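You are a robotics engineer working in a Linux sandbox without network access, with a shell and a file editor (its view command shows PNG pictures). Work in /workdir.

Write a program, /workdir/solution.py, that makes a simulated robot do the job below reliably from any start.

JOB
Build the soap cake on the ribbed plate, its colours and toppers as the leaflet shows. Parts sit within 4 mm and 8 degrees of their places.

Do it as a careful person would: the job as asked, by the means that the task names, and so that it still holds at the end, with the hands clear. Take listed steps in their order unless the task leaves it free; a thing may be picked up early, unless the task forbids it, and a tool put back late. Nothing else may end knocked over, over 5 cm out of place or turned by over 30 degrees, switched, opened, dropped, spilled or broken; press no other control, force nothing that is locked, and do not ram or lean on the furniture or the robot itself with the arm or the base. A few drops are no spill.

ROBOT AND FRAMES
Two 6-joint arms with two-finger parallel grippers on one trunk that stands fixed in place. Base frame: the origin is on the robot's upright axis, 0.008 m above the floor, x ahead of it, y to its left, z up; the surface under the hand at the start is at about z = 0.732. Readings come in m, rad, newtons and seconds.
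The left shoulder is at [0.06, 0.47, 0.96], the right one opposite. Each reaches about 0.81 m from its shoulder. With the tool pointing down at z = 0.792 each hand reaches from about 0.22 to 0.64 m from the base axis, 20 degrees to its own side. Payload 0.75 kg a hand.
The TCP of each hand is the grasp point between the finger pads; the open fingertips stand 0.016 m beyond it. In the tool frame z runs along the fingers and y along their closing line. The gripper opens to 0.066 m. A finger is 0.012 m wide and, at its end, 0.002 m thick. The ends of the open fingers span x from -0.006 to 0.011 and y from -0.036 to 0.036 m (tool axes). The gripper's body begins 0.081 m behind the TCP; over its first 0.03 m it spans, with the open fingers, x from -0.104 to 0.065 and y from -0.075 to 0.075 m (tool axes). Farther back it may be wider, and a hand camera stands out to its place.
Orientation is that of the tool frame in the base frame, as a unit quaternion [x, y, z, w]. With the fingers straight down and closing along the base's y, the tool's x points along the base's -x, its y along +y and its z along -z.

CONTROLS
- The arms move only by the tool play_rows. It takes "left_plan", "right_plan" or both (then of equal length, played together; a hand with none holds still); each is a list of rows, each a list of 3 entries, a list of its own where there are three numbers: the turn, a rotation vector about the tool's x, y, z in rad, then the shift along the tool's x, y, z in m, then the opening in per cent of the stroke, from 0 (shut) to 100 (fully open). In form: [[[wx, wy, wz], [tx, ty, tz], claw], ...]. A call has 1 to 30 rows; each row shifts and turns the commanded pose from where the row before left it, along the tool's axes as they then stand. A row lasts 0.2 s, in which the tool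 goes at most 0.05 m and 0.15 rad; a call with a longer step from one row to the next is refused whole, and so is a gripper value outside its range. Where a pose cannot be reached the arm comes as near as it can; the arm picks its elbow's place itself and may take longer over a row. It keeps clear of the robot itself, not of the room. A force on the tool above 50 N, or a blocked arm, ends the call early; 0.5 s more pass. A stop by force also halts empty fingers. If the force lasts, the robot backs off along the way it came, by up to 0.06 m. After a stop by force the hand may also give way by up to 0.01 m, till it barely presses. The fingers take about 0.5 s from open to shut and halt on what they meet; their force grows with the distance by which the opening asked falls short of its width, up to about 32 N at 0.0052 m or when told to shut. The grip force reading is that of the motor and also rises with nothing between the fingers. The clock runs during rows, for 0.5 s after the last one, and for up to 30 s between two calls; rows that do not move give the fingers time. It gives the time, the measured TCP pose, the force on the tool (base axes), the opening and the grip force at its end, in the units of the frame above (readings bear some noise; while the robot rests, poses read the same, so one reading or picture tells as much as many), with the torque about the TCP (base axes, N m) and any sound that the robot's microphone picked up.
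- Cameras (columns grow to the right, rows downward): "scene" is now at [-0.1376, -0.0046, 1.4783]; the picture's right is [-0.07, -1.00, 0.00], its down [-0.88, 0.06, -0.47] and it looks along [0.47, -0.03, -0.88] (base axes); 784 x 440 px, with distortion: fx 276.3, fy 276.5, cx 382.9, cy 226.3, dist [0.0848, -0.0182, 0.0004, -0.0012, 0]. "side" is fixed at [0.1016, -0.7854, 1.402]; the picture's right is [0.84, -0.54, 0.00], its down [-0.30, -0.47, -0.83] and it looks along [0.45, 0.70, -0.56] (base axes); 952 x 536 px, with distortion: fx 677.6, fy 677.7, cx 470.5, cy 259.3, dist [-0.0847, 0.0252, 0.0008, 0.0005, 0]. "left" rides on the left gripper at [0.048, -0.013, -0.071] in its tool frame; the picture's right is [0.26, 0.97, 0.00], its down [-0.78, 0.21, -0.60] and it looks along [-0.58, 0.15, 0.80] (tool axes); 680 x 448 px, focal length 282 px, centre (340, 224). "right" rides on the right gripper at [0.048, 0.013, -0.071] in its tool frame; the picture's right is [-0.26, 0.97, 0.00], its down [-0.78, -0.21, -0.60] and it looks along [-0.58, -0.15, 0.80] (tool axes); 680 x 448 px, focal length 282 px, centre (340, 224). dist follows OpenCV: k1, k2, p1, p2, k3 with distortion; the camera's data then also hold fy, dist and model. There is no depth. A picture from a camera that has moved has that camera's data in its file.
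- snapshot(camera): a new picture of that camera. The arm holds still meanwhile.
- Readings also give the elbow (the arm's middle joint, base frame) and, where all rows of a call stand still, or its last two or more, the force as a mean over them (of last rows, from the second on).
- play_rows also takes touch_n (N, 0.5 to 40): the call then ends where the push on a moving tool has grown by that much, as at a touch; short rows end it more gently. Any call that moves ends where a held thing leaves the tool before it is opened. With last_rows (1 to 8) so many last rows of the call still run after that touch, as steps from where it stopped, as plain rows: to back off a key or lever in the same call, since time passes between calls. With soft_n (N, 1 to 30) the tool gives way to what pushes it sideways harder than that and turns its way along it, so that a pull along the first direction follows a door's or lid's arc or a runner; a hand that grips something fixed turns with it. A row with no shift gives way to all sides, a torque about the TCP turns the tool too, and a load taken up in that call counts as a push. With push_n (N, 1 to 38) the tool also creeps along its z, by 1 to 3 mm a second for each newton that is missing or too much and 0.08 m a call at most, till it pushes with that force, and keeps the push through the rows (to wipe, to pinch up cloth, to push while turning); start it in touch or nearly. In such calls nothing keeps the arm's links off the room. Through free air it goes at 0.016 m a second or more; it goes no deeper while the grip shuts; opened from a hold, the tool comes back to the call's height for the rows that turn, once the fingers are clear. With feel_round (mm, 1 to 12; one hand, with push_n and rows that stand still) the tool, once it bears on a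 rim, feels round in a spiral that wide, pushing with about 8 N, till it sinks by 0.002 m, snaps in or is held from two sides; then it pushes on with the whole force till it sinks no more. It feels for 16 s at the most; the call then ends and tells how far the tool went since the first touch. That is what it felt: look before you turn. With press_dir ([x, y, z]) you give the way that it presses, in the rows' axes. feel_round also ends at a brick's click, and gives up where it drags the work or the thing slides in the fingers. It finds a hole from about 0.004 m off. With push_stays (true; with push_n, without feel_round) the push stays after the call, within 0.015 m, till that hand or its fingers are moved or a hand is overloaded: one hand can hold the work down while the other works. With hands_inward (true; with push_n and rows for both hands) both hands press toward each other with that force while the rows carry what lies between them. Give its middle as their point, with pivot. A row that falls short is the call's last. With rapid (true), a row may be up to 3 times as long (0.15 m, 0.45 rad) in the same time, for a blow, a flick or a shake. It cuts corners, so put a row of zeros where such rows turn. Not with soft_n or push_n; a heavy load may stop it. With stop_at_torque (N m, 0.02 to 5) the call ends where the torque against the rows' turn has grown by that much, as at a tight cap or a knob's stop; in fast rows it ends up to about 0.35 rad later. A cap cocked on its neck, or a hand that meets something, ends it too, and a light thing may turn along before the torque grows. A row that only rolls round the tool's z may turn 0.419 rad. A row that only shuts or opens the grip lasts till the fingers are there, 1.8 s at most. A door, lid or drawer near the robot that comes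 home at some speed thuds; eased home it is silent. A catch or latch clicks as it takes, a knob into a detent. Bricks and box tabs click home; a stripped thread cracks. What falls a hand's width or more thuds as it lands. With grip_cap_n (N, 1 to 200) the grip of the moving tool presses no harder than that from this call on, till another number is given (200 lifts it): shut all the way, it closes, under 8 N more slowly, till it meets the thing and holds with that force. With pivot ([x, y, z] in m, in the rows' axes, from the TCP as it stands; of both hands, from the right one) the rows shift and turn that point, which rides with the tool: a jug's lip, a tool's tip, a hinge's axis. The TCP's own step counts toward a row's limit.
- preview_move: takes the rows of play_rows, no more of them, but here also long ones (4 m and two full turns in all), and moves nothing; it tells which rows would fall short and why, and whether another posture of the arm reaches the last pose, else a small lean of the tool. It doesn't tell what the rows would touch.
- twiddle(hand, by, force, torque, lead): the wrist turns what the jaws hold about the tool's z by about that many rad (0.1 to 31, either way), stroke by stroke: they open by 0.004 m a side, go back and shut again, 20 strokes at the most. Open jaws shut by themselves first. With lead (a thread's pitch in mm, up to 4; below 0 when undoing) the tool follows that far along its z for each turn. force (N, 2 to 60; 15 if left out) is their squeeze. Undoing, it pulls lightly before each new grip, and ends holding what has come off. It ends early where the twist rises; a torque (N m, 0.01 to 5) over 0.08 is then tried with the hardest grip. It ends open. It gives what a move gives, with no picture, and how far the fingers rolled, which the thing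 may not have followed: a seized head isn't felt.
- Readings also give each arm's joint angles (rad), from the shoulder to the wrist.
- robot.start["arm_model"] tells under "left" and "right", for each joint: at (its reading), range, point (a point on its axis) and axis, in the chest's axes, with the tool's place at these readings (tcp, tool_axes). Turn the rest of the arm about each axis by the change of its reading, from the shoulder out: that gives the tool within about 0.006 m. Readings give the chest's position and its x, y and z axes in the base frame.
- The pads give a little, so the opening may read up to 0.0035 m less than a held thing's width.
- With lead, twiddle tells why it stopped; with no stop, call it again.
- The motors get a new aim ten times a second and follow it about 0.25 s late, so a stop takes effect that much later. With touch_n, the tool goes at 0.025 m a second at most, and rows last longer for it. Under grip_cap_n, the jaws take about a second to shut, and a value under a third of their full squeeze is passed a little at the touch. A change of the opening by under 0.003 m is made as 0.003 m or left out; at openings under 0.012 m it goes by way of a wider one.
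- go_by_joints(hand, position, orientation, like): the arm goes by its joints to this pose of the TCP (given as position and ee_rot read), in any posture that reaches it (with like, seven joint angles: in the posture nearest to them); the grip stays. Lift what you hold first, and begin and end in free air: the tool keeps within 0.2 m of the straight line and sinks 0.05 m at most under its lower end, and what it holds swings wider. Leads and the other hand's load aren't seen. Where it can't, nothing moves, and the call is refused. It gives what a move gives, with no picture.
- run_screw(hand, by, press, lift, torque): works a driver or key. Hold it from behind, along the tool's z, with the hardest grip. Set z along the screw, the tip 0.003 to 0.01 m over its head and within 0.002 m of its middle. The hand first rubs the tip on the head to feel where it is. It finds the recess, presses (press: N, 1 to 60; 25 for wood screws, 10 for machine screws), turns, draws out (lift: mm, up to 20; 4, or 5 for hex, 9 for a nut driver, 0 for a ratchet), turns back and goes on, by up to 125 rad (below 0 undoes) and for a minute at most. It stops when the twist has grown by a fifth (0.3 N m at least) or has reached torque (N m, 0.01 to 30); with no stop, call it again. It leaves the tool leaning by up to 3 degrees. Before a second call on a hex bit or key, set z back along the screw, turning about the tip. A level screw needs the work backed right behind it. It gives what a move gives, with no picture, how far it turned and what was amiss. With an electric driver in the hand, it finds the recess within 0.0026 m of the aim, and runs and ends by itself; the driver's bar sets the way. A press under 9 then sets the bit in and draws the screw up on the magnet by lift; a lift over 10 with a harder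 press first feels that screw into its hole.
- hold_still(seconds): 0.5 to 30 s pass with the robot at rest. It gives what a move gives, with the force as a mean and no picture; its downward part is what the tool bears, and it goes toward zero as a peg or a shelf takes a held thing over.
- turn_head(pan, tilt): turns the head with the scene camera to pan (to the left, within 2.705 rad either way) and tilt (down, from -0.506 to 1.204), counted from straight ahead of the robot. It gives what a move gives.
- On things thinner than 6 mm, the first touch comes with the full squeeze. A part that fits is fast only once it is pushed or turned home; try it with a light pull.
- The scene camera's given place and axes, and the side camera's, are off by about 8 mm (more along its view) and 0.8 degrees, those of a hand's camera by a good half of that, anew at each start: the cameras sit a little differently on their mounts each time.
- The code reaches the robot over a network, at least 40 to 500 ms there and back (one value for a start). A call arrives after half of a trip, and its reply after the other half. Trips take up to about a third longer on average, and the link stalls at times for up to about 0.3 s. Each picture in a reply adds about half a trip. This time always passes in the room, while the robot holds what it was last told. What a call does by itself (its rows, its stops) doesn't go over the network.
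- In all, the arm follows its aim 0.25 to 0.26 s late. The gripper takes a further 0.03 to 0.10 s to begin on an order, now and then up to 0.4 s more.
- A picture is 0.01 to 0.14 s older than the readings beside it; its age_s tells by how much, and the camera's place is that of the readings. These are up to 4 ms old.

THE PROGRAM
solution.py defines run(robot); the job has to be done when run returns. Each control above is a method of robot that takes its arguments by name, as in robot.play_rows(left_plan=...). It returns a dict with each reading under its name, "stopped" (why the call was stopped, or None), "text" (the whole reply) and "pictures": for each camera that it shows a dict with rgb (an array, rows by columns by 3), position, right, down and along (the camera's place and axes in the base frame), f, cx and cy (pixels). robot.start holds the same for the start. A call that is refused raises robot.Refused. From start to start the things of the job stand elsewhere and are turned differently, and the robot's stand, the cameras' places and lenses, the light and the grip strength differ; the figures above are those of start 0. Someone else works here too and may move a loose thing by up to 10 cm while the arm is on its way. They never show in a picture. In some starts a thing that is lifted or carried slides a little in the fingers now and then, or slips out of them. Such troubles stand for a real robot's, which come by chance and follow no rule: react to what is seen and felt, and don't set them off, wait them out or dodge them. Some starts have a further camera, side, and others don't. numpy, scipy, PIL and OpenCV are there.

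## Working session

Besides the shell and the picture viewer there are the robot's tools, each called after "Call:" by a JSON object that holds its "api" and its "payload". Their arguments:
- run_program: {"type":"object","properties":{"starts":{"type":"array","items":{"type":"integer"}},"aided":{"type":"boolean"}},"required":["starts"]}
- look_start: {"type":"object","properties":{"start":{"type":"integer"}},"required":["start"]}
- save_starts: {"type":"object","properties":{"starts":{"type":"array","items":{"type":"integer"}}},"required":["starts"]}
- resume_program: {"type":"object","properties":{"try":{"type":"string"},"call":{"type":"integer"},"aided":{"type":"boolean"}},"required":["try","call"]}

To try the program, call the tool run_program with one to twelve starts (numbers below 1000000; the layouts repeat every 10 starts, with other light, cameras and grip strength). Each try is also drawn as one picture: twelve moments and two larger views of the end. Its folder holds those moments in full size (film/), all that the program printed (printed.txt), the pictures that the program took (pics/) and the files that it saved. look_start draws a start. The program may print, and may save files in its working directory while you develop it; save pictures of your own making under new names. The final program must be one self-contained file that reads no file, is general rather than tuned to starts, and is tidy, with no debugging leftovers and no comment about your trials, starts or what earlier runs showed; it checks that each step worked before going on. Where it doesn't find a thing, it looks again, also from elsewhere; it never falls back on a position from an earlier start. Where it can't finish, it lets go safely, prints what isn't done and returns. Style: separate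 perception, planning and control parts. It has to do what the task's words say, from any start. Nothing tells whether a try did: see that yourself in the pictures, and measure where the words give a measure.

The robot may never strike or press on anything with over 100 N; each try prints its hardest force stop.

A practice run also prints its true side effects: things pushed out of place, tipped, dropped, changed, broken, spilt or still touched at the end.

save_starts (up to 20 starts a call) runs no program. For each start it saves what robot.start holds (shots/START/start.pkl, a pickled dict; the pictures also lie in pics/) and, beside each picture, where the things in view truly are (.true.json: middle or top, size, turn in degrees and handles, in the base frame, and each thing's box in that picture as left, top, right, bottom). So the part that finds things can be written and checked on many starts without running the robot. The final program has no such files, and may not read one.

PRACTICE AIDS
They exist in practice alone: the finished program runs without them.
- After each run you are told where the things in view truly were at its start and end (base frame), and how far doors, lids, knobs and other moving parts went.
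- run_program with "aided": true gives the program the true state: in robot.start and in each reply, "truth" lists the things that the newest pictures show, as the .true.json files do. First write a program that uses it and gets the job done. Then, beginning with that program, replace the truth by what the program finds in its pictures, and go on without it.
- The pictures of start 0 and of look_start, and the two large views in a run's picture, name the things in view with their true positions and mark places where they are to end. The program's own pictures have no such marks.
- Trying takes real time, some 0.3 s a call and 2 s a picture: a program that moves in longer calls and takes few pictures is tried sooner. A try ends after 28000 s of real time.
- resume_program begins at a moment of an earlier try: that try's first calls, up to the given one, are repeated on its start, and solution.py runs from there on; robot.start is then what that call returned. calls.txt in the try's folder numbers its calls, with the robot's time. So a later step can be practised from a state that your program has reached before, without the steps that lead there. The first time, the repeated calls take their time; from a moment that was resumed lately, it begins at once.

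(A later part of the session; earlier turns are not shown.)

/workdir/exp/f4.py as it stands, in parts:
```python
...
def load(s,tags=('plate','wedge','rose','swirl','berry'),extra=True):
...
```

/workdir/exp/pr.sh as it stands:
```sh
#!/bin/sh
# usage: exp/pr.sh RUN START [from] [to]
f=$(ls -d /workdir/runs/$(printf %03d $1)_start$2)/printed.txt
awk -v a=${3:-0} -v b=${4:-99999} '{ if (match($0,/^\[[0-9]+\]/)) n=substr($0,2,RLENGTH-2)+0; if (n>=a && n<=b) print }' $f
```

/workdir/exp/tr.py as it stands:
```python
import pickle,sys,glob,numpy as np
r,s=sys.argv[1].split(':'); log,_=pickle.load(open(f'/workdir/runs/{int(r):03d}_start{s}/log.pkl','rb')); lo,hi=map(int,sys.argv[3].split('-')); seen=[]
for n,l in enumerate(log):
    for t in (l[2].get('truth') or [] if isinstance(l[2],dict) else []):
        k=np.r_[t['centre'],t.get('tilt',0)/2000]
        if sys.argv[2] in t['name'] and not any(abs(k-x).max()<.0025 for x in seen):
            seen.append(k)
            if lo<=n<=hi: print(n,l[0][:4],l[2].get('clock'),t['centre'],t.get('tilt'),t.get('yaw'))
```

View /workdir/view/b.png

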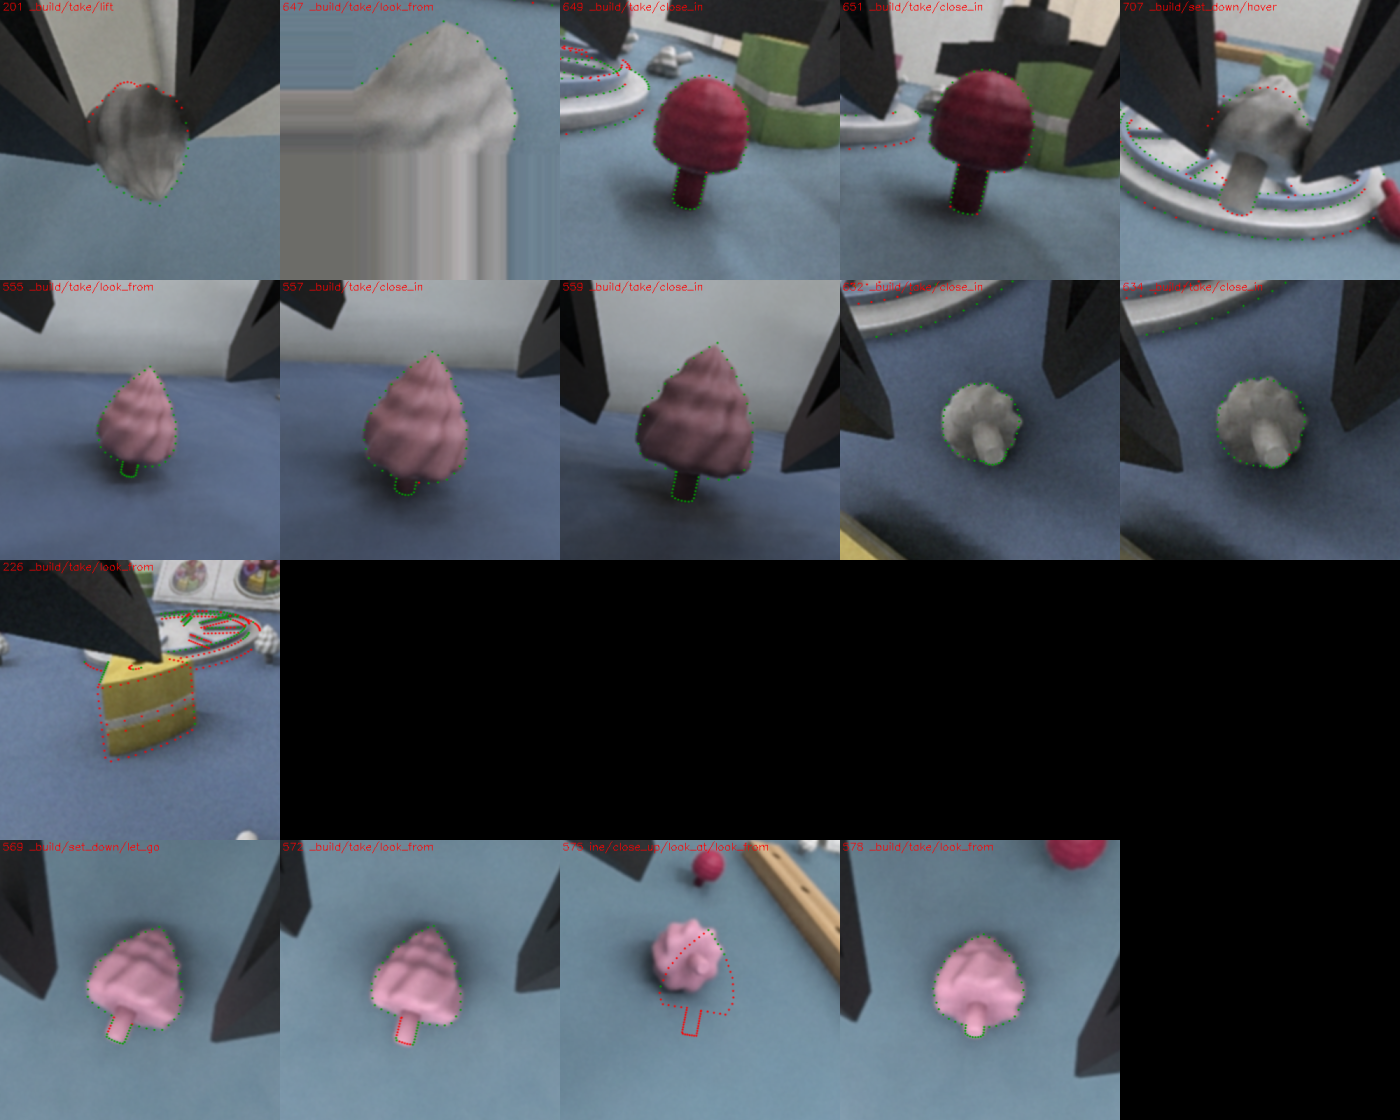

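```bash
cd /workdir && cat > exp/s4.py <<'E'
import pickle,sys,glob,numpy as np
from collections import Counter
tot=Counter()
for f in sorted(glob.glob('/workdir/runs/0*/log.pkl')):
    try: log,marks=pickle.load(open(f,'rb'))
    except Exception: continue
    if not any(isinstance(l[2],dict) and l[2].get('truth') for l in log): continue
    for m in marks:
        if m['where'].endswith('set_down/let_go'):
            n=m['n']; h=[t for k in marks if k['n']<n for t in k['things'] if t[3]=='held'][-1]
            if h[0] in('wedge','core'): continue
            side=log[n][1]['camera']; p=np.array(log[n-2][2][side+'_position']); tr=[]
            for k in range(n-1,min(n+40,len(log))):
                if log[k][1].get('grip_cap_n'): break
                if not isinstance(log[k][2],dict): continue
                L=[t for t in log[k][2].get('truth') or [] if h[0] in t['name'] and np.linalg.norm(p-t['centre'])<.06]
                if L and log[k][2].get('clock'): t=min(L,key=lambda t:np.linalg.norm(p-t['centre'])); p=np.array(t['centre']); tr.append((log[k][2]['clock'],p,t['tilt'],t['yaw']))
            if len(tr)>2:
                d=np.linalg.norm(tr[-1][1]-tr[0][1])*1e3; tot[h[0],round(tr[-1][2]/10)*10,d>2.5]+=1
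                if d>2.5: print(f.split('/')[-2],n,h[0],' '.join('%d:%d/%d/%d'%(t[0]-tr[0][0],1e3*np.linalg.norm(t[1]-tr[0][1]),t[2],t[3]) for t in tr[:14]))
print(sorted(tot.items()))
E
python3 exp/s4.py | sed 's/np\.//g'; python3 exp/tr.py 15:9 rose 560-900 | awk 'NR%6==0' | head -20
```

```text
[(('berry', 0, False_), 5), (('berry', 60, False_), 6), (('berry', 90, False_), 4), (('swirl', 0, False_), 4), (('swirl', 80, False_), 4), (('swirl', 110, False_), 16), (('swirl', 120, False_), 51)]
```

```bash
cd /workdir && cat > exp/s5.py <<'E'
import pickle,sys,numpy as np
for a in sys.argv[2:]:
    r,s=a.split(':'); log,marks=pickle.load(open(f'/workdir/runs/{int(r):03d}_start{s}/log.pkl','rb')); out=[]; last=None
    for m in marks:
        for t in m['things']:
            if t[0]==sys.argv[1]:
                P=t[2]; c=P[:3,3]+.025*P[:3,2]; d='H' if t[3]=='held' else '%d,%d t%d h%d'%(*(c[:2]*1e3),np.degrees(np.arccos(P[2,2].clip(-1,1))),np.degrees(np.arctan2(P[1,2],P[0,2])))
                if d!=last and (m['tool'] is not None or last is None): out.append('%d:%s'%(m['n'],d)); last=d
    print(a,' | '.join(out))
E
python3 exp/s5.py rose 14:24 14:26 15:9 13:0 13:2 13:9| cut -c1-1200; exp/pr.sh 14 24 700 942 | grep -E "TAKE|plan|put|Look|SHOVE" | cut -c1-100 | uniq;  exp/pr.sh 14 26 1040 1200 | grep -E "plan [lr]|put|Look|SHOVE" | cut -c1-100 | uniq
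```

```text
14:24 69:761,255 t0 h164 | 83:766,251 t0 h-150 | 685:766,251 t0 h-160 | 688:766,249 t0 h-85 | 690:767,248 t0 h-88 | 693:766,249 t0 h-80 | 699:H | 744:396,65 t45 h141 | 744:381,96 t44 h-45 | 747:396,65 t45 h141 | 747:381,96 t44 h-45 | 749:395,67 t39 h125 | 754:401,62 t121 h-32 | 757:401,60 t120 h-31 | 762:401,61 t118 h-32 | 774:380,32 t40 h-162 | 779:385,30 t118 h-22 | 781:385,31 t118 h-19 | 786:385,31 t120 h-21 | 801:379,16 t118 h-5 | 806:378,17 t118 h-6 | 810:376,16 t120 h-6 | 814:376,15 t117 h-7 | 817:378,16 t122 h-6 | 819:378,16 t118 h-5 | 821:378,17 t119 h-6 | 828:H | 839:353,13 t119 h-78 | 844:353,14 t120 h-78 | 849:353,14 t119 h-78 | 851:353,14 t119 h-77 | 858:H | 913:440,-261 t40 h112 | 915:440,-259 t41 h111 | 918:440,-259 t44 h106 | 921:440,-259 t43 h110 | 923:440,-259 t45 h107 | 925:440,-259 t44 h108 | 930:H | 953:511,-108 t0 h177 | 956:509,-108 t1 h-145 | 958:509,-107 t2 h-166 | 968:510,-106 t0 h164 | 970:509,-107 t1 h-168 | 972:510,-108 t1 h-158
14:26 67:708,585 t0 h-116 | 361:707,585 t0 h-113 | 535:710,588 t39 h-149 | 1041:715,593 t123 h93 | 1044:716,593 t119 h93 | 1047:714,593 t119 h92 | 1050:716,593 t118 h93 | 1063:702,607 t119 h92 | 1066:704,607 t117 h94 | 1082:685,610 t118 h88 | 1085:686,611 t117 h89 | 1098:669,592 t118 h106 | 1102:669,593 t118 h106 | 1105:670,592 t115 h106 | 1108:670,592 t118 h106 | 1112:669,593 t119 h105 | 1117:H | 1182:450,332 t51 h-89 | 1185:449,329 t41 h-86 | 1188:449,329 t40 h-84 | 1190:449,329 t39 h-86 | 1192:449,329 t40 h-85 | 1194:449,329 t41 h-85 | 1199:H | 1209:524,182 t0 h141 | 1212:523,182 t0 h108 | 1215:524,182 t0 h130 | 1220:524,181 t0 h113 | 1222:524,181 t0 h127 | 1227:524,180 t0 h143 | 1230:524,182 t0 h126
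15:9 75:492,423 t0 h-154 | 551:489,421 t0 h-167 | 553:489,420 t0 h-162 | 555:489,421 t0 h-170 | 560:H | 569:473,506 t119 h-8 | 572:483,504 t120 h-8 | 575:485,503 t49 h-15 | 578:532,496 t118 h-8 | 586:580,490 t43 h142 | 588:594,489 t47 h139 | 593:641,476 t114 h-136
13:0 68:228,178 t0 h120 | 71:405,67 t0 h-174 | 73:228,178 t0 h120 | 73:405,67 t0 h-174 | 75:228,178 t0 h120 | 75:405,67 t0 h-174 | 80:228,178 t0 h120 | 80:405,67 t0 h-174 | 82:228,178 t0 h120 | 82:405,67 t0 h-174 | 88:228,178 t0 h120 | 88:405,67 t0 h-174 | 90:228,178 t0 h120 | 90:405,67 t0 h-174 | 92:228,178 t0 h120 | 92:405,67 t0 h-174 | 94:228,178 t0 h120 | 94:405,67 t0 h-174 | 100:228,178 t0 h120 | 100:405,67 t0 h-174 | 102:228,178 t0 h120 | 102:405,67 t0 h-174 | 108:228,178 t0 h120 | 108:405,67 t0 h-174 | 110:228,178 t0 h120 | 110:405,67 t0 h-174 | 112:228,178 t0 h120 | 112:405,67 t0 h-174 | 114:228,178 t0 h120 | 114:405,67 t0 h-174 | 119:228,178 t0 h120 | 119:405,67 t0 h-174 | 122:228,178 t0 h120 | 122:405,67 t0 h-174 | 128:228,178 t0 h120 | 128:405,67 t0 h-174 | 130:228,178 t0 h120 | 130:405,67 t0 h-174 | 133:228,178 t0 h120 | 133:405,67 t0 h-174 | 136:228,178 t0 h120 | 136:405,67 t0 h-174 | 138:228,178 t0 h120 | 138:405,67 t0 h-174 | 140:228,178 t0 h120 | 140:405,67 t0 h-174 | 145:228,178 t0 h120 | 145:405,67 t0 h-174 | 148:228,178 t0 h120 | 148:405,67 t0 h-174 | 154:228,178 t0 h120 | 154:405,67 t0 h-174 | 157:228,178 t0 h120 | 157:405,67 t0 h-174 | 160:228,178 t0 h120 | 160
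13:2 68:672,51 t0 h149 | 335:669,51 t0 h-27 | 337:669,52 t0 h74 | 339:670,51 t0 h-73 | 349:669,52 t0 h-101 | 353:669,52 t0 h-110 | 355:670,51 t0 h-68 | 360:H | 371:340,-143 t0 h-13 | 376:342,-142 t0 h114 | 378:342,-142 t0 h131 | 380:342,-142 t0 h119 | 388:H | 396:312,-160 t0 h149 | 398:312,-160 t0 h-7 | 400:313,-157 t41 h66 | 408:314,-157 t43 h62 | 413:313,-157 t47 h59 | 420:314,-157 t50 h50 | 422:314,-157 t53 h49 | 428:H | 436:311,-158 t44 h98 | 438:310,-157 t42 h110 | 441:311,-157 t44 h94 | 444:311,-157 t43 h94 | 446:311,-158 t45 h94 | 448:311,-157 t43 h93 | 453:H | 462:320,-159 t0 h78 | 475:320,-158 t0 h30
13:9 75:491,422 t0 h-151 | 234:488,421 t0 h64 | 236:489,421 t0 h105 | 238:489,421 t0 h127 | 246:H | 255:463,501 t0 h-107 | 257:462,501 t0 h32 | 259:463,501 t0 h82 | 261:463,501 t0 h91 | 267:H | 276:463,501 t0 h-93 | 278:464,501 t0 h82 | 280:464,501 t0 h128 | 282:464,501 t0 h111 | 288:H | 299:456,500 t0 h-117 | 308:461,500 t44 h-1 | 310:460,500 t43 h-2 | 314:460,500 t43 h0 | 316:460,500 t44 h3 | 322:H | 330:457,501 t0 h-89 | 332:460,500 t43 h-8 | 335:461,501 t41 h-1 | 340:461,501 t42 h-2 | 342:460,501 t41 h2 | 347:H | 357:461,502 t0 h107
Looking again: the brown core in the middle does not seem to sit right.
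[735]   put False left famfull skew0 lean60 cost11.7 q[-0.84  0.61  1.75  0.01  0.57 -0.13]
[747] TAKE the pink rose in the middle ('pink', 'rose') [0.382 0.097 0.756] tilt 44
[747]   plan left famfull skew0 lean45 cost1.1 q[-0.83  0.74  1.47 -0.06  0.98 -0.03]
[754]   plan None
[762] TAKE the pink rose in the middle ('pink', 'rose') [0.401 0.062 0.751] tilt 118
[762]   plan None
[762] SHOVE ('pink', 'rose') [0.401 0.062 0.751] ('left', array([-0.81,  0.79,  1.35, -0.03,  1.06, 
Looking again: the rose could not be brought to its place as things lay.
[771] TAKE the pink rose in the middle ('pink', 'rose') [0.378 0.032 0.76 ] tilt 0
[771]   plan right famfull skew0 lean30 cost0.4 q[ 1.12  0.83  1.38 -0.56  0.53  0.97]
[779]   plan None
[786] TAKE the pink rose in the middle ('pink', 'rose') [0.385 0.031 0.751] tilt 120
[786]   plan None
[786] SHOVE ('pink', 'rose') [0.385 0.031 0.751] ('left', array([-0.87,  0.88,  1.16, -0.03,  1.16, 
Looking again: the rose could not be brought to its place as things lay.
[798] TAKE the pink rose in the middle ('pink', 'rose') [0.377 0.016 0.75 ] tilt 117
[798]   plan None
[806] TAKE the pink rose in the middle ('pink', 'rose') [0.379 0.017 0.751] tilt 118
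[806]   plan left famfull skew0 lean90 cost13.6 q[-0.76  1.17  0.69 -0.52  1.58 -0.66]
[814]   plan left famfull skew0 lean90 cost14.0 q[-0.71  1.04  1.01 -0.7   1.34 -0.48]
[828]   put False left famfull skew0 lean90 cost12.2 q[-0.68  1.11  0.93 -0.85  1.36  1.95]
Looking again: the left arm was stopped: stopped in row 25 (left hand): the held thing left the tool
[836] TAKE the pink rose in the middle ('pink', 'rose') [0.35  0.015 0.76 ] tilt 0
[836]   plan right famfull skew0 lean30 cost0.4 q[ 0.93  0.77  1.51  0.64  0.54 -1.21]
[844]   plan right famfull skew0 lean90 cost11.4 q[0.9  0.82 1.43 0.68 0.67 1.75]
[858]   put True right famfull skew0 lean90 cost11.2 q[ 0.39  0.83  1.61  1.67  1.   -2.38]
Looking again: the rose is not in the fingers as it was.
[903]   put False right famfull skew0 lean90 cost12.7 q[ 0.17  0.77  1.69  0.85  1.11 -2.38]
[913] TAKE the pink rose in the middle ('pink', 'rose') [ 0.441 -0.261  0.756] tilt 40
[913]   plan right famfull skew0 lean30 cost0.3 q[ 0.6   0.64  1.69 -0.25  0.89 -1.27]
[918]   plan right famfull skew0 lean30 cost0.3 q[ 0.63  0.67  1.65 -0.31  0.96 -1.12]
[930]   put True right famfull skew0 lean30 cost0.2 q[ 0.76  0.64  1.51 -0.38  0.53  0.63]
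Looking again: the cake is not where it was.
[942]   put True right famfull skew0 lean30 cost0.3 q[ 0.64  0.64  1.51  0.28  0.51 -0.53]
[1050] SHOVE ('pink', 'rose') [0.716 0.594 0.76 ] ('left', array([ 0.3 ,  1.14,  0.72, -0.66,  0.85,
Looking again: the rose could not be brought to its place as things lay.
[1066] SHOVE ('pink', 'rose') [0.704 0.609 0.76 ] ('left', array([ 0.35,  1.14,  0.73, -0.68,  0.86,
Looking again: the rose could not be brought to its place as things lay.
[1085] SHOVE ('pink', 'rose') [0.686 0.612 0.76 ] ('left', array([ 0.39,  1.14,  0.78, -0.71,  0.85,
Looking again: the rose could not be brought to its place as things lay.
[1100]   plan left famfull skew0 lean80 cost9.4 q[ 0.41  1.07  0.95 -0.84  1.01 -1.09]
[1105]   plan left famfull skew0 lean80 cost9.8 q[ 0.4   1.    1.09 -0.88  0.86 -1.02]
[1117]   put True left famfull skew0 lean80 cost8.1 q[-0.88  1.05  0.94  0.99  1.54 -2.07]
Looking again: the pink rose in the middle does not go in.
[1173]   put False left famfull skew0 lean90 cost12.5 q[ 0.03  0.74  1.7  -0.77  1.19  2.44]
[1182]   plan left famfull skew0 lean40 cost0.8 q[-0.42  0.59  1.75  0.22  0.9   0.99]
[1188]   plan left famfull skew0 lean30 cost0.6 q[-0.47  0.54  1.85  0.35  0.75  0.49]
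[1199]   put True left famfull skew0 lean30 cost0.2 q[-0.65  0.56  1.61  0.49  0.55 -0.93]
```

```bash
cd /workdir && ls && wc -l src/*.py && cat build.sh && ls exp bak && ls -d runs/* 2>/dev/null | tail; ls | head -50
```

```text
__pycache__
bak
build.sh
exp
pics
runs
shots
solution.py
src
start0
view
   151 src/00_geometry.py
   154 src/10_armmodel.py
   313 src/20_shapes.py
   273 src/30_fitting.py
    95 src/35_calibration.py
   379 src/40_survey.py
    91 src/45_leaflet.py
   516 src/50_planning.py
   177 src/60_control.py
   146 src/70_scouting.py
   233 src/75_handling.py
   124 src/80_job.py
  2652 total
#!/bin/sh
# usage: ./build.sh [extra.py ...]   extras are appended (development only)
cd /workdir && cat src/*.py "$@" | python3 -c "import sys;sys.stdout.write(sys.stdin.read().rstrip()+'\n')" > solution.py && python3 -m py_compile solution.py && wc -l solution.py
bak:
src_a
src_b
src_c
src_d
src_e

exp:
a2.py
a3.py
a4.py
a5.py
a6.py
a7.py
a8.py
base.py
cal.pkl
dev.py
e1.py
e2.py
e3.py
e4.py
e5.py
ed.py
ev.sh
f1.py
f2.py
f3.py
f4.py
f5.py
f6.py
f7.py
f8.py
g1.py
h1.py
h2.py
h3.py
h4.py
h5.py
h6.py
i1.py
i2.py
j1.py
j2.py
j3.py
j4.py
j5.py
k1.py
k2.py
k3.py
k4.py
k5.py
k6.py
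k7.py
lay0.pkl
lay1.pkl
lay2.pkl
lay3.pkl
lay4.pkl
lay5.pkl
lay6.pkl
lay7.pkl
lay8.pkl
lay9.pkl
lib.py
look.py
m1.py
m2.py
mock.py
mocks.sh
mont.py
pr.sh
s1.py
s2.py
s3.py
s4.py
s5.py
scene0.pkl
scene3.pkl
scene7.pkl
spot.py
tex.png
tr.py
views.pkl
vis0.py
x1.py
x2.py
x_reach.py
runs/014_start22
runs/014_start23
runs/014_start24
runs/014_start25
runs/014_start26
runs/014_start27
runs/014_start28
runs/015_start18
runs/015_start3
runs/015_start9
__pycache__
bak
build.sh
exp
pics
runs
shots
solution.py
src
start0
view
```

```bash
cd /workdir && cat src/00_geometry.py src/10_armmodel.py src/20_shapes.py
```

```text
"""Build the soap cake that the leaflet shows, with two arms and their hand cameras.

The file has five parts: models (geometry, arms, things), perception, planning,
control, and the job itself. Poses are 4x4 matrices; units are metres and radians.
"""
from collections import Counter
from contextlib import contextmanager, suppress
from copy import copy
from dataclasses import dataclass, replace
from functools import cache, cached_property
from itertools import compress, islice, product

import cv2
import numpy as np
from scipy.optimize import least_squares, linear_sum_assignment
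from scipy.spatial import ConvexHull
from scipy.spatial.transform import Rotation
from scipy.stats import siegelslopes


class Trouble(Exception):
    """A step did not work out; the job takes a new look and tries again."""


class Blocked(Trouble):
    """There is no way to bring a part to a place."""


# =============================================================================
# Models: geometry
# =============================================================================

MM = 1e-3
DEG = np.pi / 180
X, Y, Z = np.eye(3)


def turn(axis, angle):
    """Pose(s) turned about axis 0, 1 or 2."""
    angle = np.asarray(angle, float)
    pose = np.tile(np.eye(4), angle.shape + (1, 1))
    a, b = (axis + 1) % 3, (axis + 2) % 3
    pose[..., a, a] = pose[..., b, b] = np.cos(angle)
    pose[..., b, a] = np.sin(angle)
    pose[..., a, b] = -pose[..., b, a]
    return pose


def shift(vector):
    vector = np.asarray(vector, float)
    pose = np.tile(np.eye(4), vector.shape[:-1] + (1, 1))
    pose[..., :3, 3] = vector
    return pose


def twist(six):
    """Pose from a rotation vector and a translation."""
    pose = shift(six[3:])
    pose[:3, :3] = cv2.Rodrigues(np.array(six[:3], float))[0]
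    return pose


def untwist(pose):
    return np.r_[Rotation.from_matrix(pose[:3, :3]).as_rotvec(), pose[:3, 3]]


def swing(start, end):
    """The least turn that takes one direction into another."""
    axis = np.cross(start, end)
    return twist(np.r_[unit(axis) * np.arctan2(length(axis), start @ end), 0, 0, 0])


def about(point, move):
    """The same move, made about `point` instead of the origin."""
    return shift(point) @ move @ shift(-np.asarray(point))


def inv(pose):
    return np.linalg.inv(pose)


def carry(pose, points):
    """Points of a pose's frame, in the frame that the pose is given in."""
    return points @ pose[:3, :3].T + pose[:3, 3]


def length(vectors):
    return np.linalg.norm(vectors, axis=-1)


def unit(vectors):
    return vectors / (length(vectors)[..., None] + 1e-12)


def wrap(angle, period=2 * np.pi):
    return (angle + period / 2) % period - period / 2


def heading(vector):
    return np.arctan2(vector[..., 1], vector[..., 0])


def tilt_of(pose):
    return np.arccos(np.clip(pose[..., 2, 2], -1, 1))


def ring(count, phase=0.0):
    angle = (np.arange(count) + phase) * 2 * np.pi / count
    return np.column_stack([np.cos(angle), np.sin(angle), np.zeros(count)])


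class Solid:
    """A convex body, for lines of sight and for clearances."""

    def __init__(self, corners):
        self.corners = np.array(corners, float)
        planes = np.unique(ConvexHull(self.corners).equations.round(5), axis=0)
        self.normals, self.offsets = planes[:, :3], planes[:, 3]
        self.centre = (self.corners.min(0) + self.corners.max(0)) / 2
        self.radius = length(self.corners - self.centre).max()

    def distance(self, points):
        return (points @ self.normals.T + self.offsets).max(-1)

    def hides(self, eye, points, margin):
        height = points @ self.normals.T + self.offsets - margin
        rate = (eye - points) @ self.normals.T + 1e-12
        crossing = -height / rate
        enter = np.where(rate < 0, crossing, 0).max(1, initial=0)
        leave = np.where(rate > 0, crossing, 1).min(1, initial=1)
        return enter < leave

    def outline(self, eye, count=40):
        """Points all round its outline, with the outline's direction and the outward one."""
        sight = unit(self.centre - eye)
        across = np.linalg.svd(sight[None])[2][1:]
        rays = self.corners - eye
        flat = rays @ across.T / np.maximum(rays @ sight, MM)[:, None]
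        loop = self.corners[cv2.convexHull(flat.astype(np.float32), returnPoints=False)[:, 0]]
        steps = np.roll(loop, -1, 0) - loop
        way = np.r_[0, np.cumsum(length(steps @ across.T))]
        at = np.interp((np.arange(count) + 0.5) / count * way[-1], way, np.arange(len(way)))
        index = at.astype(int)
        points = loop[index] + steps[index] * (at - index)[:, None]
        return points, steps[index], points - self.centre


def box(xs, ys, zs):
    return Solid(list(product(xs, ys, zs)))


# =============================================================================
# Models: the arms
# =============================================================================

UPPER_ARM = np.array([0.05971, 0, 0.29991])
FOREARM = 0.29993
HAND = 0.19995
STROKE = 0.066
JOINT_MIN = np.array([-2.2, -1.0, 0.36, -2.95, 0.09, -2.98])
JOINT_MAX = np.array([2.2, 1.2205, 2.85, 2.95, 2.12, 2.98])
PAD = np.array([3.5, 0, 15.5]) * MM     # midway between the fingertips, tool frame
CAMERA_AXES = [[-0.256, 0.96668, -0.00043], [-0.77485, -0.20547, -0.59782],
               [-0.57799, -0.1527, 0.80163]]
CAMERA_PLACE = [0.04895, 0.01272, -0.07177]
LINK_MASSES = [(1, 0.79, UPPER_ARM * 0.7), (2, 0.73, 0.19 * X), (4, 0.115, 0.047 * X),
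               (5, 0.62, np.array([0.105, 0, 0.015]))]

# What calibration finds for an arm, and how large each error is expected to be.
OFFSET, SAG, MOUNT, BASE = (slice(i, i + 6) for i in range(0, 24, 6))
TIPS = slice(24, 27)
ERROR_SPREAD = np.r_[0.02, 0.02, 0.02, 0.05, 0.05, 0.05,
                     1e-6, 0.002, 0.004, 0.01, 0.01, 0.1,
                     [0.008] * 3, [0.005] * 3, [0.007] * 3, [0.005] * 3, [0.001] * 3]


def finger_solids(width):
    """Blade and root of both fingers, in the tool frame."""
    blade = np.array([*product((-1.5, 8.5), (0, 1.8), [15.5]),
                      *product((-23.4, 20.6), (6.2, 28), [-45])]) * MM
    root = np.array([*product((-16, 17), (8, 28), [-25]), *product((-28, 28), (8, 40), [-40]),
                     *product((-28, 28), (8, 40), [-70])]) * MM
    return [Solid((part + width / 2 * Y) * [1, side, 1])
            for side in (1, -1) for part in (blade, root)]


def tool_pose(tip, bearing, lean, roll=0.0):
    """Tool with its fingertips at `tip`, the fingers leaning toward `bearing`."""
    return shift(tip) @ turn(2, bearing) @ turn(1, np.pi - lean) @ turn(2, roll) @ shift(-PAD)


class ArmModel:
    """One arm's kinematics, both as its motors read it and as it truly is."""

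    def __init__(self, side, start):
        self.side = side
        self.outward = 1 if side == "left" else -1
        self.signs = np.array([-1, 1, 1, -1, 1, -1]) if side == "left" else np.ones(6)
        self.shoulder = np.add(start["arm_model"][side]["point"][1], [0, 0, 0.9604])
        self.mount = shift(CAMERA_PLACE)
        self.mount[:3, :3] = Rotation.from_matrix(np.transpose(CAMERA_AXES)).as_matrix()
        if side == "left":
            self.mount = np.diag([1, -1, 1, 1]) @ self.mount @ np.diag([-1, 1, 1, 1])
        self.errors = np.zeros(len(ERROR_SPREAD))

    def links(self, q):
        """Frames of the six links, and of the tool."""
        steps = (shift(self.shoulder) @ turn(2, q[0]), turn(1, q[1]),
                 shift(UPPER_ARM) @ turn(1, q[2] - np.pi / 2), shift(FOREARM * X) @ turn(0, q[3]),
                 turn(1, q[4]), turn(0, q[5]), shift(HAND * X) @ turn(1, np.pi / 2))
        frames = [steps[0]]
        for step in steps[1:]:
            frames.append(frames[-1] @ step)
        return np.array(frames)

    @staticmethod
    def _axes(frames):
        return frames[np.arange(6), :3, [2, 1, 1, 0, 1, 0]], frames[:6, :3, 3]

    def nominal(self, q):
        return self.links(q)[-1]

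    def jacobian(self, q, point=(0, 0, 0)):
        """Turn and shift, per joint, of a point of the tool frame."""
        frames = self.links(q)
        axes, pivots = self._axes(frames)
        return np.vstack([axes.T, np.cross(axes, carry(frames[-1], np.array(point)) - pivots).T])

    def gravity(self, q):
        """Torque of the arm's own weight on each joint."""
        frames = self.links(q)
        axes, pivots = self._axes(frames)
        torque = np.zeros(6)
        for link, mass, place in LINK_MASSES:
            lever = carry(frames[link], place) - pivots
            moment = axes[:, 1] * lever[:, 0] - axes[:, 0] * lever[:, 1]
            torque[:link + 1] += 9.81 * mass * moment[:link + 1]
        return torque

    def _flange(self, q, errors, torque=None):
        torque = self.gravity(q) if torque is None else torque
        base = about(self.shoulder, twist(errors[BASE]))
        return base @ self.nominal(q + errors[OFFSET] + errors[SAG] * torque)

    def tool(self, q):
        return self._flange(q, self.errors) @ shift(self.errors[TIPS])

    def camera(self, q, errors=None, torque=None):
        errors = self.errors if errors is None else errors
        return self._flange(q, errors, torque) @ self.mount @ twist(errors[MOUNT])

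    def camera_in_tool(self, errors=None):
        errors = self.errors if errors is None else errors
        return shift(-errors[TIPS]) @ self.mount @ twist(errors[MOUNT])

    def postures(self, tools):
        """Motor angles for many true tool poses at once; NaN for those out of reach."""
        tools = inv(twist(self.errors[BASE])) @ shift(-self.shoulder) @ tools
        wrist = (tools @ shift(-self.errors[TIPS] - HAND * Z))[..., :3, 3]
        reach, upper = length(wrist), length(UPPER_ARM)
        slope = np.arctan2(length(wrist[..., :2]), wrist[..., 2])
        with np.errstate(invalid="ignore"):
            above = np.arccos((upper ** 2 + reach ** 2 - FOREARM ** 2) / (2 * upper * reach))
            below = np.arccos((FOREARM ** 2 + reach ** 2 - upper ** 2) / (2 * FOREARM * reach))
        waist = heading(wrist)
        shoulder = slope - above - np.arctan2(UPPER_ARM[0], UPPER_ARM[2])
        elbow = slope + below - shoulder
        m = turn(1, np.pi / 2 - shoulder - elbow) @ turn(2, -waist) @ tools @ turn(1, -np.pi / 2)
        q = np.stack([waist, shoulder, elbow, np.arctan2(m[..., 1, 0], -m[..., 2, 0]),
                      np.arccos(m[..., 0, 0].clip(-1, 1)), np.arctan2(m[..., 0, 1], m[..., 0, 2])], -1)
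        usual_torque = np.array([0, 7, 3.5, 0, 0.3, 0])
        return q - self.errors[OFFSET] - self.errors[SAG] * usual_torque

    def solve(self, tool, near, point=PAD):
        """Motor angles close to `near` that put `point` of the tool exactly in place.

        The orientation gives way where the arm is stretched or the wrist is straight.
        """
        q = np.array(near, float)
        weight = np.r_[[0.05] * 3, [1] * 3]
        free = np.ones(6)
        for _ in range(12):
            now = self.tool(q)
            miss = np.r_[now[:3, :3] @ untwist(inv(now) @ tool)[:3],
                         carry(tool, point) - carry(now, point)] * weight
            rates = self.jacobian(q, point) * weight[:, None] * free
            step = np.linalg.solve(rates.T @ rates + 2e-6 * np.eye(6),
                                   rates.T @ miss + 2e-6 * (near - q) * free)
            q += step / max(1, np.abs(step).max() / 0.2)
            free *= (q >= JOINT_MIN) & (q <= JOINT_MAX)
            q = np.clip(q, JOINT_MIN, JOINT_MAX)
            if np.abs(step).max() < 1e-4:
                break
        return q

    def sharpen(self, q, pose, turn_noise, place_noise):
        """Blend coarse joint readings with a finer reading of the tool's pose."""
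        now = self.nominal(q)
        weight = 1 / np.r_[[turn_noise] * 3, [place_noise] * 3]
        miss = np.r_[now[:3, :3] @ untwist(inv(now) @ pose)[:3], pose[:3, 3] - now[:3, 3]]
        rates = self.jacobian(q) * weight[:, None]
        return q + np.linalg.solve(rates.T @ rates + np.eye(6) / 0.0015 ** 2,
                                   rates.T @ (miss * weight))


# =============================================================================
# Models: the things on the table
# =============================================================================

# Proportions of the kit; its size is measured anew at each run.
PLATE = dict(radius=98, brim=8, floor=8.9, rim_in=81.9, rim_out=86.3, rim=15,
             rib_from=32.3, rib_width=2.65, rib=14.45)
WEDGE = dict(inner=28.15, hole_at=56.3, outer=80.5, gap=2.28, height=44.7, hole=4.47,
             band_low=16.5, band_high=22.7)
CORE = dict(radius=26.5, height=61.2, hole=4.4)
PEG = dict(radius=3.5, height=11)
HEADS = {  # mean outline above the peg, as radius and height
    "swirl": [(10.3, 11), (12.1, 15), (10.9, 22), (7, 29), (0.4, 36.5)],
    "rose": [(15.8, 11), (18.4, 17), (16.3, 27.5), (10.4, 38), (0.4, 49.3)],
    "berry": [(7.7, 11), (11.2, 13), (11.9, 16.5), (11.8, 20), (11.2, 24), (9.1, 28), (5.7, 31),
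              (2.5, 32.6)],
}
LYING = {"swirl": (78, 116), "rose": (45, 116), "berry": (64, 95, 130, 162)}    # degrees from upright
RACK = dict(pitch=50, width=44, height=19)

# The leaflet's layout, in widths of the sheet from the middle of its lower edge.
SHEET_HEIGHT = 0.707
SHEET_LEAN = 28.5 * DEG
PANEL_COLUMNS = np.linspace(-0.476, 0.476, 5)
PANEL_ROWS = np.linspace(0.635, 0.024, 4)
ICON_INSET = np.array([0.026, 0.022])
TOP_VIEW, TOP_VIEW_RADIUS = np.array([0.297, 0.111]), 0.068

# What tells an edge in a picture: the thing's colour ends, it gets darker, the shade changes
# on the thing, it changes from the thing to one of the same colour, or either of the first two.
PAINT, SHADE, CREASE, FAINT, DULL = range(5)
EDGE = np.dtype([(name, float, 3) for name in ("point", "along", "outward", "front", "back")]
                + [("sign", int), ("rough", float)])


def marks(points, along, outward, front, back=None, sign=PAINT, rough=0.0):
    """Points of an edge, which shows where the face `front` is seen and `back` is not."""
    edge = np.zeros(len(points), EDGE)
    values = points, along, outward, front, -front if back is None else back, sign, rough
    for name, value in zip(EDGE.names, values):
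        edge[name] = value
    return edge


def corner(points, one, other, inward=False):
    """The edge between two faces, as an outline from either side."""
    outward = (one + other) * (-1 if inward else 1)
    return [marks(points, np.cross(one, other), outward, *faces, sign=DULL if inward else PAINT)
            for faces in ((one, other), (other, one))]


def crease(points, one, other):
    return marks(points, np.cross(one, other), one - other, one, -other, CREASE)


def hole_edge(radius, height):
    spokes = ring(16)
    return marks(spokes * radius + height * Z, np.cross(Z, spokes), -spokes, Z, sign=SHADE)


def between(start, end, count):
    return start + np.outer((np.arange(count) + 0.7) / (count + 0.4), end - start)


def lathe(profile, sides=24):
    return Solid(np.vstack([ring(sides) * radius + height * Z for radius, height in profile]))


@dataclass(eq=False)
class Shape:
    """A kind of thing. Its frame has z up and the origin in its underside."""
    name: str
    solids: list
    edges: list
    roughness: tuple = ()           # of each solid's outline, where the solids are round
    undersides: tuple = (-Z,)       # directions that can point down at rest
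    period: float = 2 * np.pi       # of its symmetry about z; 0 if it is round

    def __post_init__(self):
        self.corners = np.vstack([solid.corners for solid in self.solids])
        self.height = self.corners[:, 2].max()
        self.centre = self.height / 2 * Z
        self.radius = length(self.corners - self.centre).max()

    def scaled(self, factor):
        edges = [edge.copy() for edge in self.edges]
        for edge in edges:
            edge["point"] *= factor
        return replace(self, edges=edges,
                       solids=[Solid(solid.corners * factor) for solid in self.solids])

    def rests(self, turns):
        """For each underside, the poses in which it lies on it with its centre over the origin."""
        poses = []
        for down in self.undersides:
            lying = turn(1, np.arccos(-down[2])) @ turn(2, -heading(down))
            lying[:3, 3] = -np.r_[carry(lying, self.centre)[:2], min(self.corners @ lying[2, :3])]
            period = self.period if abs(down[2]) == 1 else 2 * np.pi
            poses.append(turn(2, np.arange(turns if period else 1) * period / turns) @ lying)
        return poses

    def edges_from(self, eye):
        """Its edges that face an eye, given in the shape's own frame."""
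        outlines = [marks(*solid.outline(eye), unit(eye - solid.centre), rough=rough)
                    for solid, rough in zip(self.solids, self.roughness)]
        edges = np.concatenate(self.edges + outlines)
        sight = unit(eye - edges["point"])
        front, back = ((edges[face] * sight).sum(1) for face in ("front", "back"))
        edges = edges[(front > 0.1) & (back < -0.1 * (edges["sign"] == CREASE))]
        beyond = 2 if outlines else 1       # an outline shows neither behind nor before another solid
        for solid in self.solids if len(self.solids) > 1 else ():
            edges = edges[~solid.hides(eye, eye + beyond * (edges["point"] - eye), -0.2 * MM)]
        return edges


def plate_shape(radius, brim, floor, rim_in, rim_out, rim, rib_from, rib_width, rib):
    spokes = ring(96, 0.5)
    edges = corner(spokes * radius + brim * Z, spokes, Z) + corner(spokes * radius, spokes, -Z)
    walls = [(spokes * rim_out, spokes, rim), (spokes * rim_in, -spokes, rim)]
    for along, side in product(ring(8, 0.5), (1, -1)):
        face = side * np.cross(Z, along)
        walls.append((between(along * rib_from, along * rim_in * 0.94, 10) + face * rib_width / 2,
                      face, rib))
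    for foot, face, height in walls:
        edges += corner(foot + height * Z, face, Z, inward=True)
        edges += corner(foot + floor * Z, face, -Z, inward=True)
    body = lathe([(radius, 0), (radius, brim), (rim_out, floor)], 32)
    return Shape("plate", [body], edges, period=np.pi / 4)


def wedge_shape(inner, hole_at, outer, gap, height, hole, band_low, band_high):
    half = np.pi / 8
    narrow = inner * np.tan(half) - gap / np.cos(half)
    arc = np.linspace(-1, 1, 7) * (half - np.arcsin(gap / outer))
    plan = np.array([[inner, narrow, 0], [inner, -narrow, 0]]
                    + [[outer * np.cos(a), outer * np.sin(a), 0] for a in arc]) - hole_at * X
    ends = np.roll(plan, -1, 0)
    faces = unit(np.cross(ends - plan, Z))
    edges = [hole_edge(hole, height)]
    for start, end, face, before in zip(plan, ends, faces, np.roll(faces, 1, 0)):
        line = between(start, end, round(length(end - start) / outer * 20))
        for level, band, cap in ((height, band_high, Z), (0, band_low, -Z)):
            edges += corner(line + level * Z, face, cap) + [crease(line + level * Z, face, cap)]
            edges.append(marks(line[::2] + band * Z, end - start, -cap, face))
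        edges += corner(between(start, start + height * Z, 10), face, before)
    return Shape("wedge", [Solid(np.vstack([plan, plan + height * Z]))], edges,
                 undersides=(-Z, Z, faces[1], faces[-1], X, -X))


def core_shape(radius, height, hole):
    body = lathe([(radius, 0), (radius, height)], 48)
    spokes = ring(32)
    edges = [hole_edge(hole, height), crease(spokes * radius + height * Z, spokes, Z),
             crease(spokes * radius, spokes, -Z)]
    return Shape("core", [body], edges, (0,), (-Z, Z, X), period=0)


def topper_shape(name, radius, height):
    profile = np.array(HEADS[name]) * MM
    solids = [lathe(profile), lathe([(radius, 0), (radius, height * 1.3)])]
    rough = profile[:, 0].max() * (0.015 if name == "berry" else 0.05)
    undersides = (-Z, *(np.sin(a * DEG) * X - np.cos(a * DEG) * Z for a in LYING[name]))
    return Shape(name, solids, [], (rough, 0), undersides, period=0)


def rack_shape(holes, pitch, width, height):
    plan = ring(4, 0.5) * [holes * pitch, width, 0] / np.sqrt(2)
    edges = []
    for start, end in zip(plan, np.roll(plan, -1, 0)):
        line, face = between(start, end, 10), unit(np.cross(end - start, Z))
        edges += corner(line, face, -Z) + corner(line + height * Z, face, Z)
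    return Shape(f"rack of {holes}", [Solid(np.vstack([plan, plan + height * Z]))], edges,
                 period=np.pi)


def fingers_shape(width):
    """The fingers as their own hand's camera sees them, in the tool frame."""
    lines = [((-1.5, 0, 15.5), (-16, 4.1, -24.5), X), ((-1.5, 0, 15.5), (8.5, 0, 15.5), -Z),
             ((8.5, 1.7, 15.5), (14.5, 14.8, -14.5), -Y)]
    edges = []
    for side, (start, end, darker) in product((1, -1), lines):
        start, end = (np.array([start, end]) * MM + width / 2 * Y) * [1, side, 1]
        edges.append(marks(between(start, end, 14), end - start, darker * [1, side, 1], -Z,
                           sign=SHADE))
    return Shape("fingers", finger_solids(width), edges)


OPEN_FINGERS = fingers_shape(STROKE)


def on_sheet(spots, width):
    """Places on the leaflet's print, in the leaflet's frame, whose x points behind it."""
    return np.asarray(spots) * width @ [-Y, np.sin(SHEET_LEAN) * X + np.cos(SHEET_LEAN) * Z]


def leaflet_shape(width):
    right, up = on_sheet(np.eye(2), 1)
    edges = []

    def line(start, end, outward, **look):
        start, end = on_sheet([start, end], width)
        edges.append(marks(between(start, end, 20), end - start, outward, np.cross(right, up),
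                           **look))

    line((-0.5, 0), (0.5, 0), -up)
    for side in (1, -1):
        line((side / 2, 0), (side / 2, SHEET_HEIGHT / 4), side * right)
        for x in PANEL_COLUMNS:
            line((x, PANEL_ROWS[0]), (x, PANEL_ROWS[2]), side * right, sign=SHADE, rough=0.7 * MM)
        for y in PANEL_ROWS:
            line((PANEL_COLUMNS[0], y), (PANEL_COLUMNS[-1], y), side * up, sign=SHADE,
                 rough=0.7 * MM)
    sheet = on_sheet(list(product((-0.5, 0.5), (0, SHEET_HEIGHT))), width)
    return Shape("leaflet", [Solid(np.vstack([sheet, sheet * [1.2, 1, 0]]))], edges)


def kit_shapes(scale):
    def metres(proportions):
        return {name: value * MM for name, value in proportions.items()}

    shapes = [plate_shape(**metres(PLATE)), wedge_shape(**metres(WEDGE)),
              core_shape(**metres(CORE)), *(topper_shape(name, **metres(PEG)) for name in HEADS),
              *(rack_shape(holes, **metres(RACK)) for holes in (4, 5))]
    return {shape.name: shape.scaled(scale) for shape in shapes}


def least_move(shape, start, end):
    """The move that takes a shape from one pose to another, with no needless spin if it is round."""
    if shape.period:
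        return end @ inv(start)
    return shift(end[:3, 3]) @ swing(start[:3, 2], end[:3, 2]) @ shift(-start[:3, 3])


def at_rest(shape, pose, level):
    """The pose into which a shape settles on a level surface."""
    down = min((pose[:3, :3] @ side for side in shape.undersides), key=lambda side: side[2])
    if shape.period or pose[2, 2] > 0.9:
        pose = about(carry(pose, shape.centre), swing(down, -Z)) @ pose
    return shift((level - carry(pose, shape.corners)[:, 2].min()) * Z) @ pose


def tipped(shape, axis):
    """The move that tips a standing shape over an edge of its underside, till its axis is as given."""
    move = swing(Z, axis)
    return about(shape.corners[np.argmin(shape.corners @ move[2, :3])], move)


def centred(shape, in_hand):
    """The pose in the tool frame into which closing fingers push a shape."""
    across = carry(in_hand, shape.corners)[:, 1]
    return shift(-(across.min() + across.max()) / 2 * Y) @ in_hand


@dataclass(eq=False)
class Thing:
    shape: Shape
    colour: str
    pose: np.ndarray
    seen_from: float = np.inf       # distance of the nearest look at it so far

    @property
    def centre(self):
        return carry(self.pose, self.shape.centre)

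    @property
    def corners(self):
        return carry(self.pose, self.shape.corners)

    @property
    def kind(self):
        return self.colour, self.shape.name

    @property
    def toppled(self):
        return self.shape.name in HEADS and tilt_of(self.pose) > 20 * DEG

    def distance(self, points):
        local = carry(inv(self.pose), points)
        return np.min([solid.distance(local) for solid in self.shape.solids], axis=0)

    def hides(self, eye, points, margin):
        hidden = np.zeros(len(points), bool)
        aside = length(np.cross(unit(points - eye), self.centre - eye))
        near = aside < self.shape.radius + margin
        if near.any():
            back = inv(self.pose)
            for solid in self.shape.solids:
                hidden[near] |= solid.hides(carry(back, eye), carry(back, points[near]), margin)
        return hidden


# The robot's own deck, with the feet of the arms.
PLATFORM = Thing(Shape("platform", [box((-0.4, 0.185), (-0.62, 0.62), (0, 0.838))]
                       + [box((-0.02, 0.14), (y - 0.08, y + 0.08), (0, 1.02)) for y in (-0.47, 0.47)],
                       []), "white", np.eye(4))


@dataclass(frozen=True)
class Place:
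    """A place in the cake. Slots count leftward from the far one; None is the middle."""
    colour: str
    name: str
    slot: int | None

    @property
    def kind(self):
        return self.colour, self.name

    def __str__(self):
        where = "the middle" if self.slot is None else f"slot {self.slot}"
        return f"the {self.colour} {self.name} in {where}"
```

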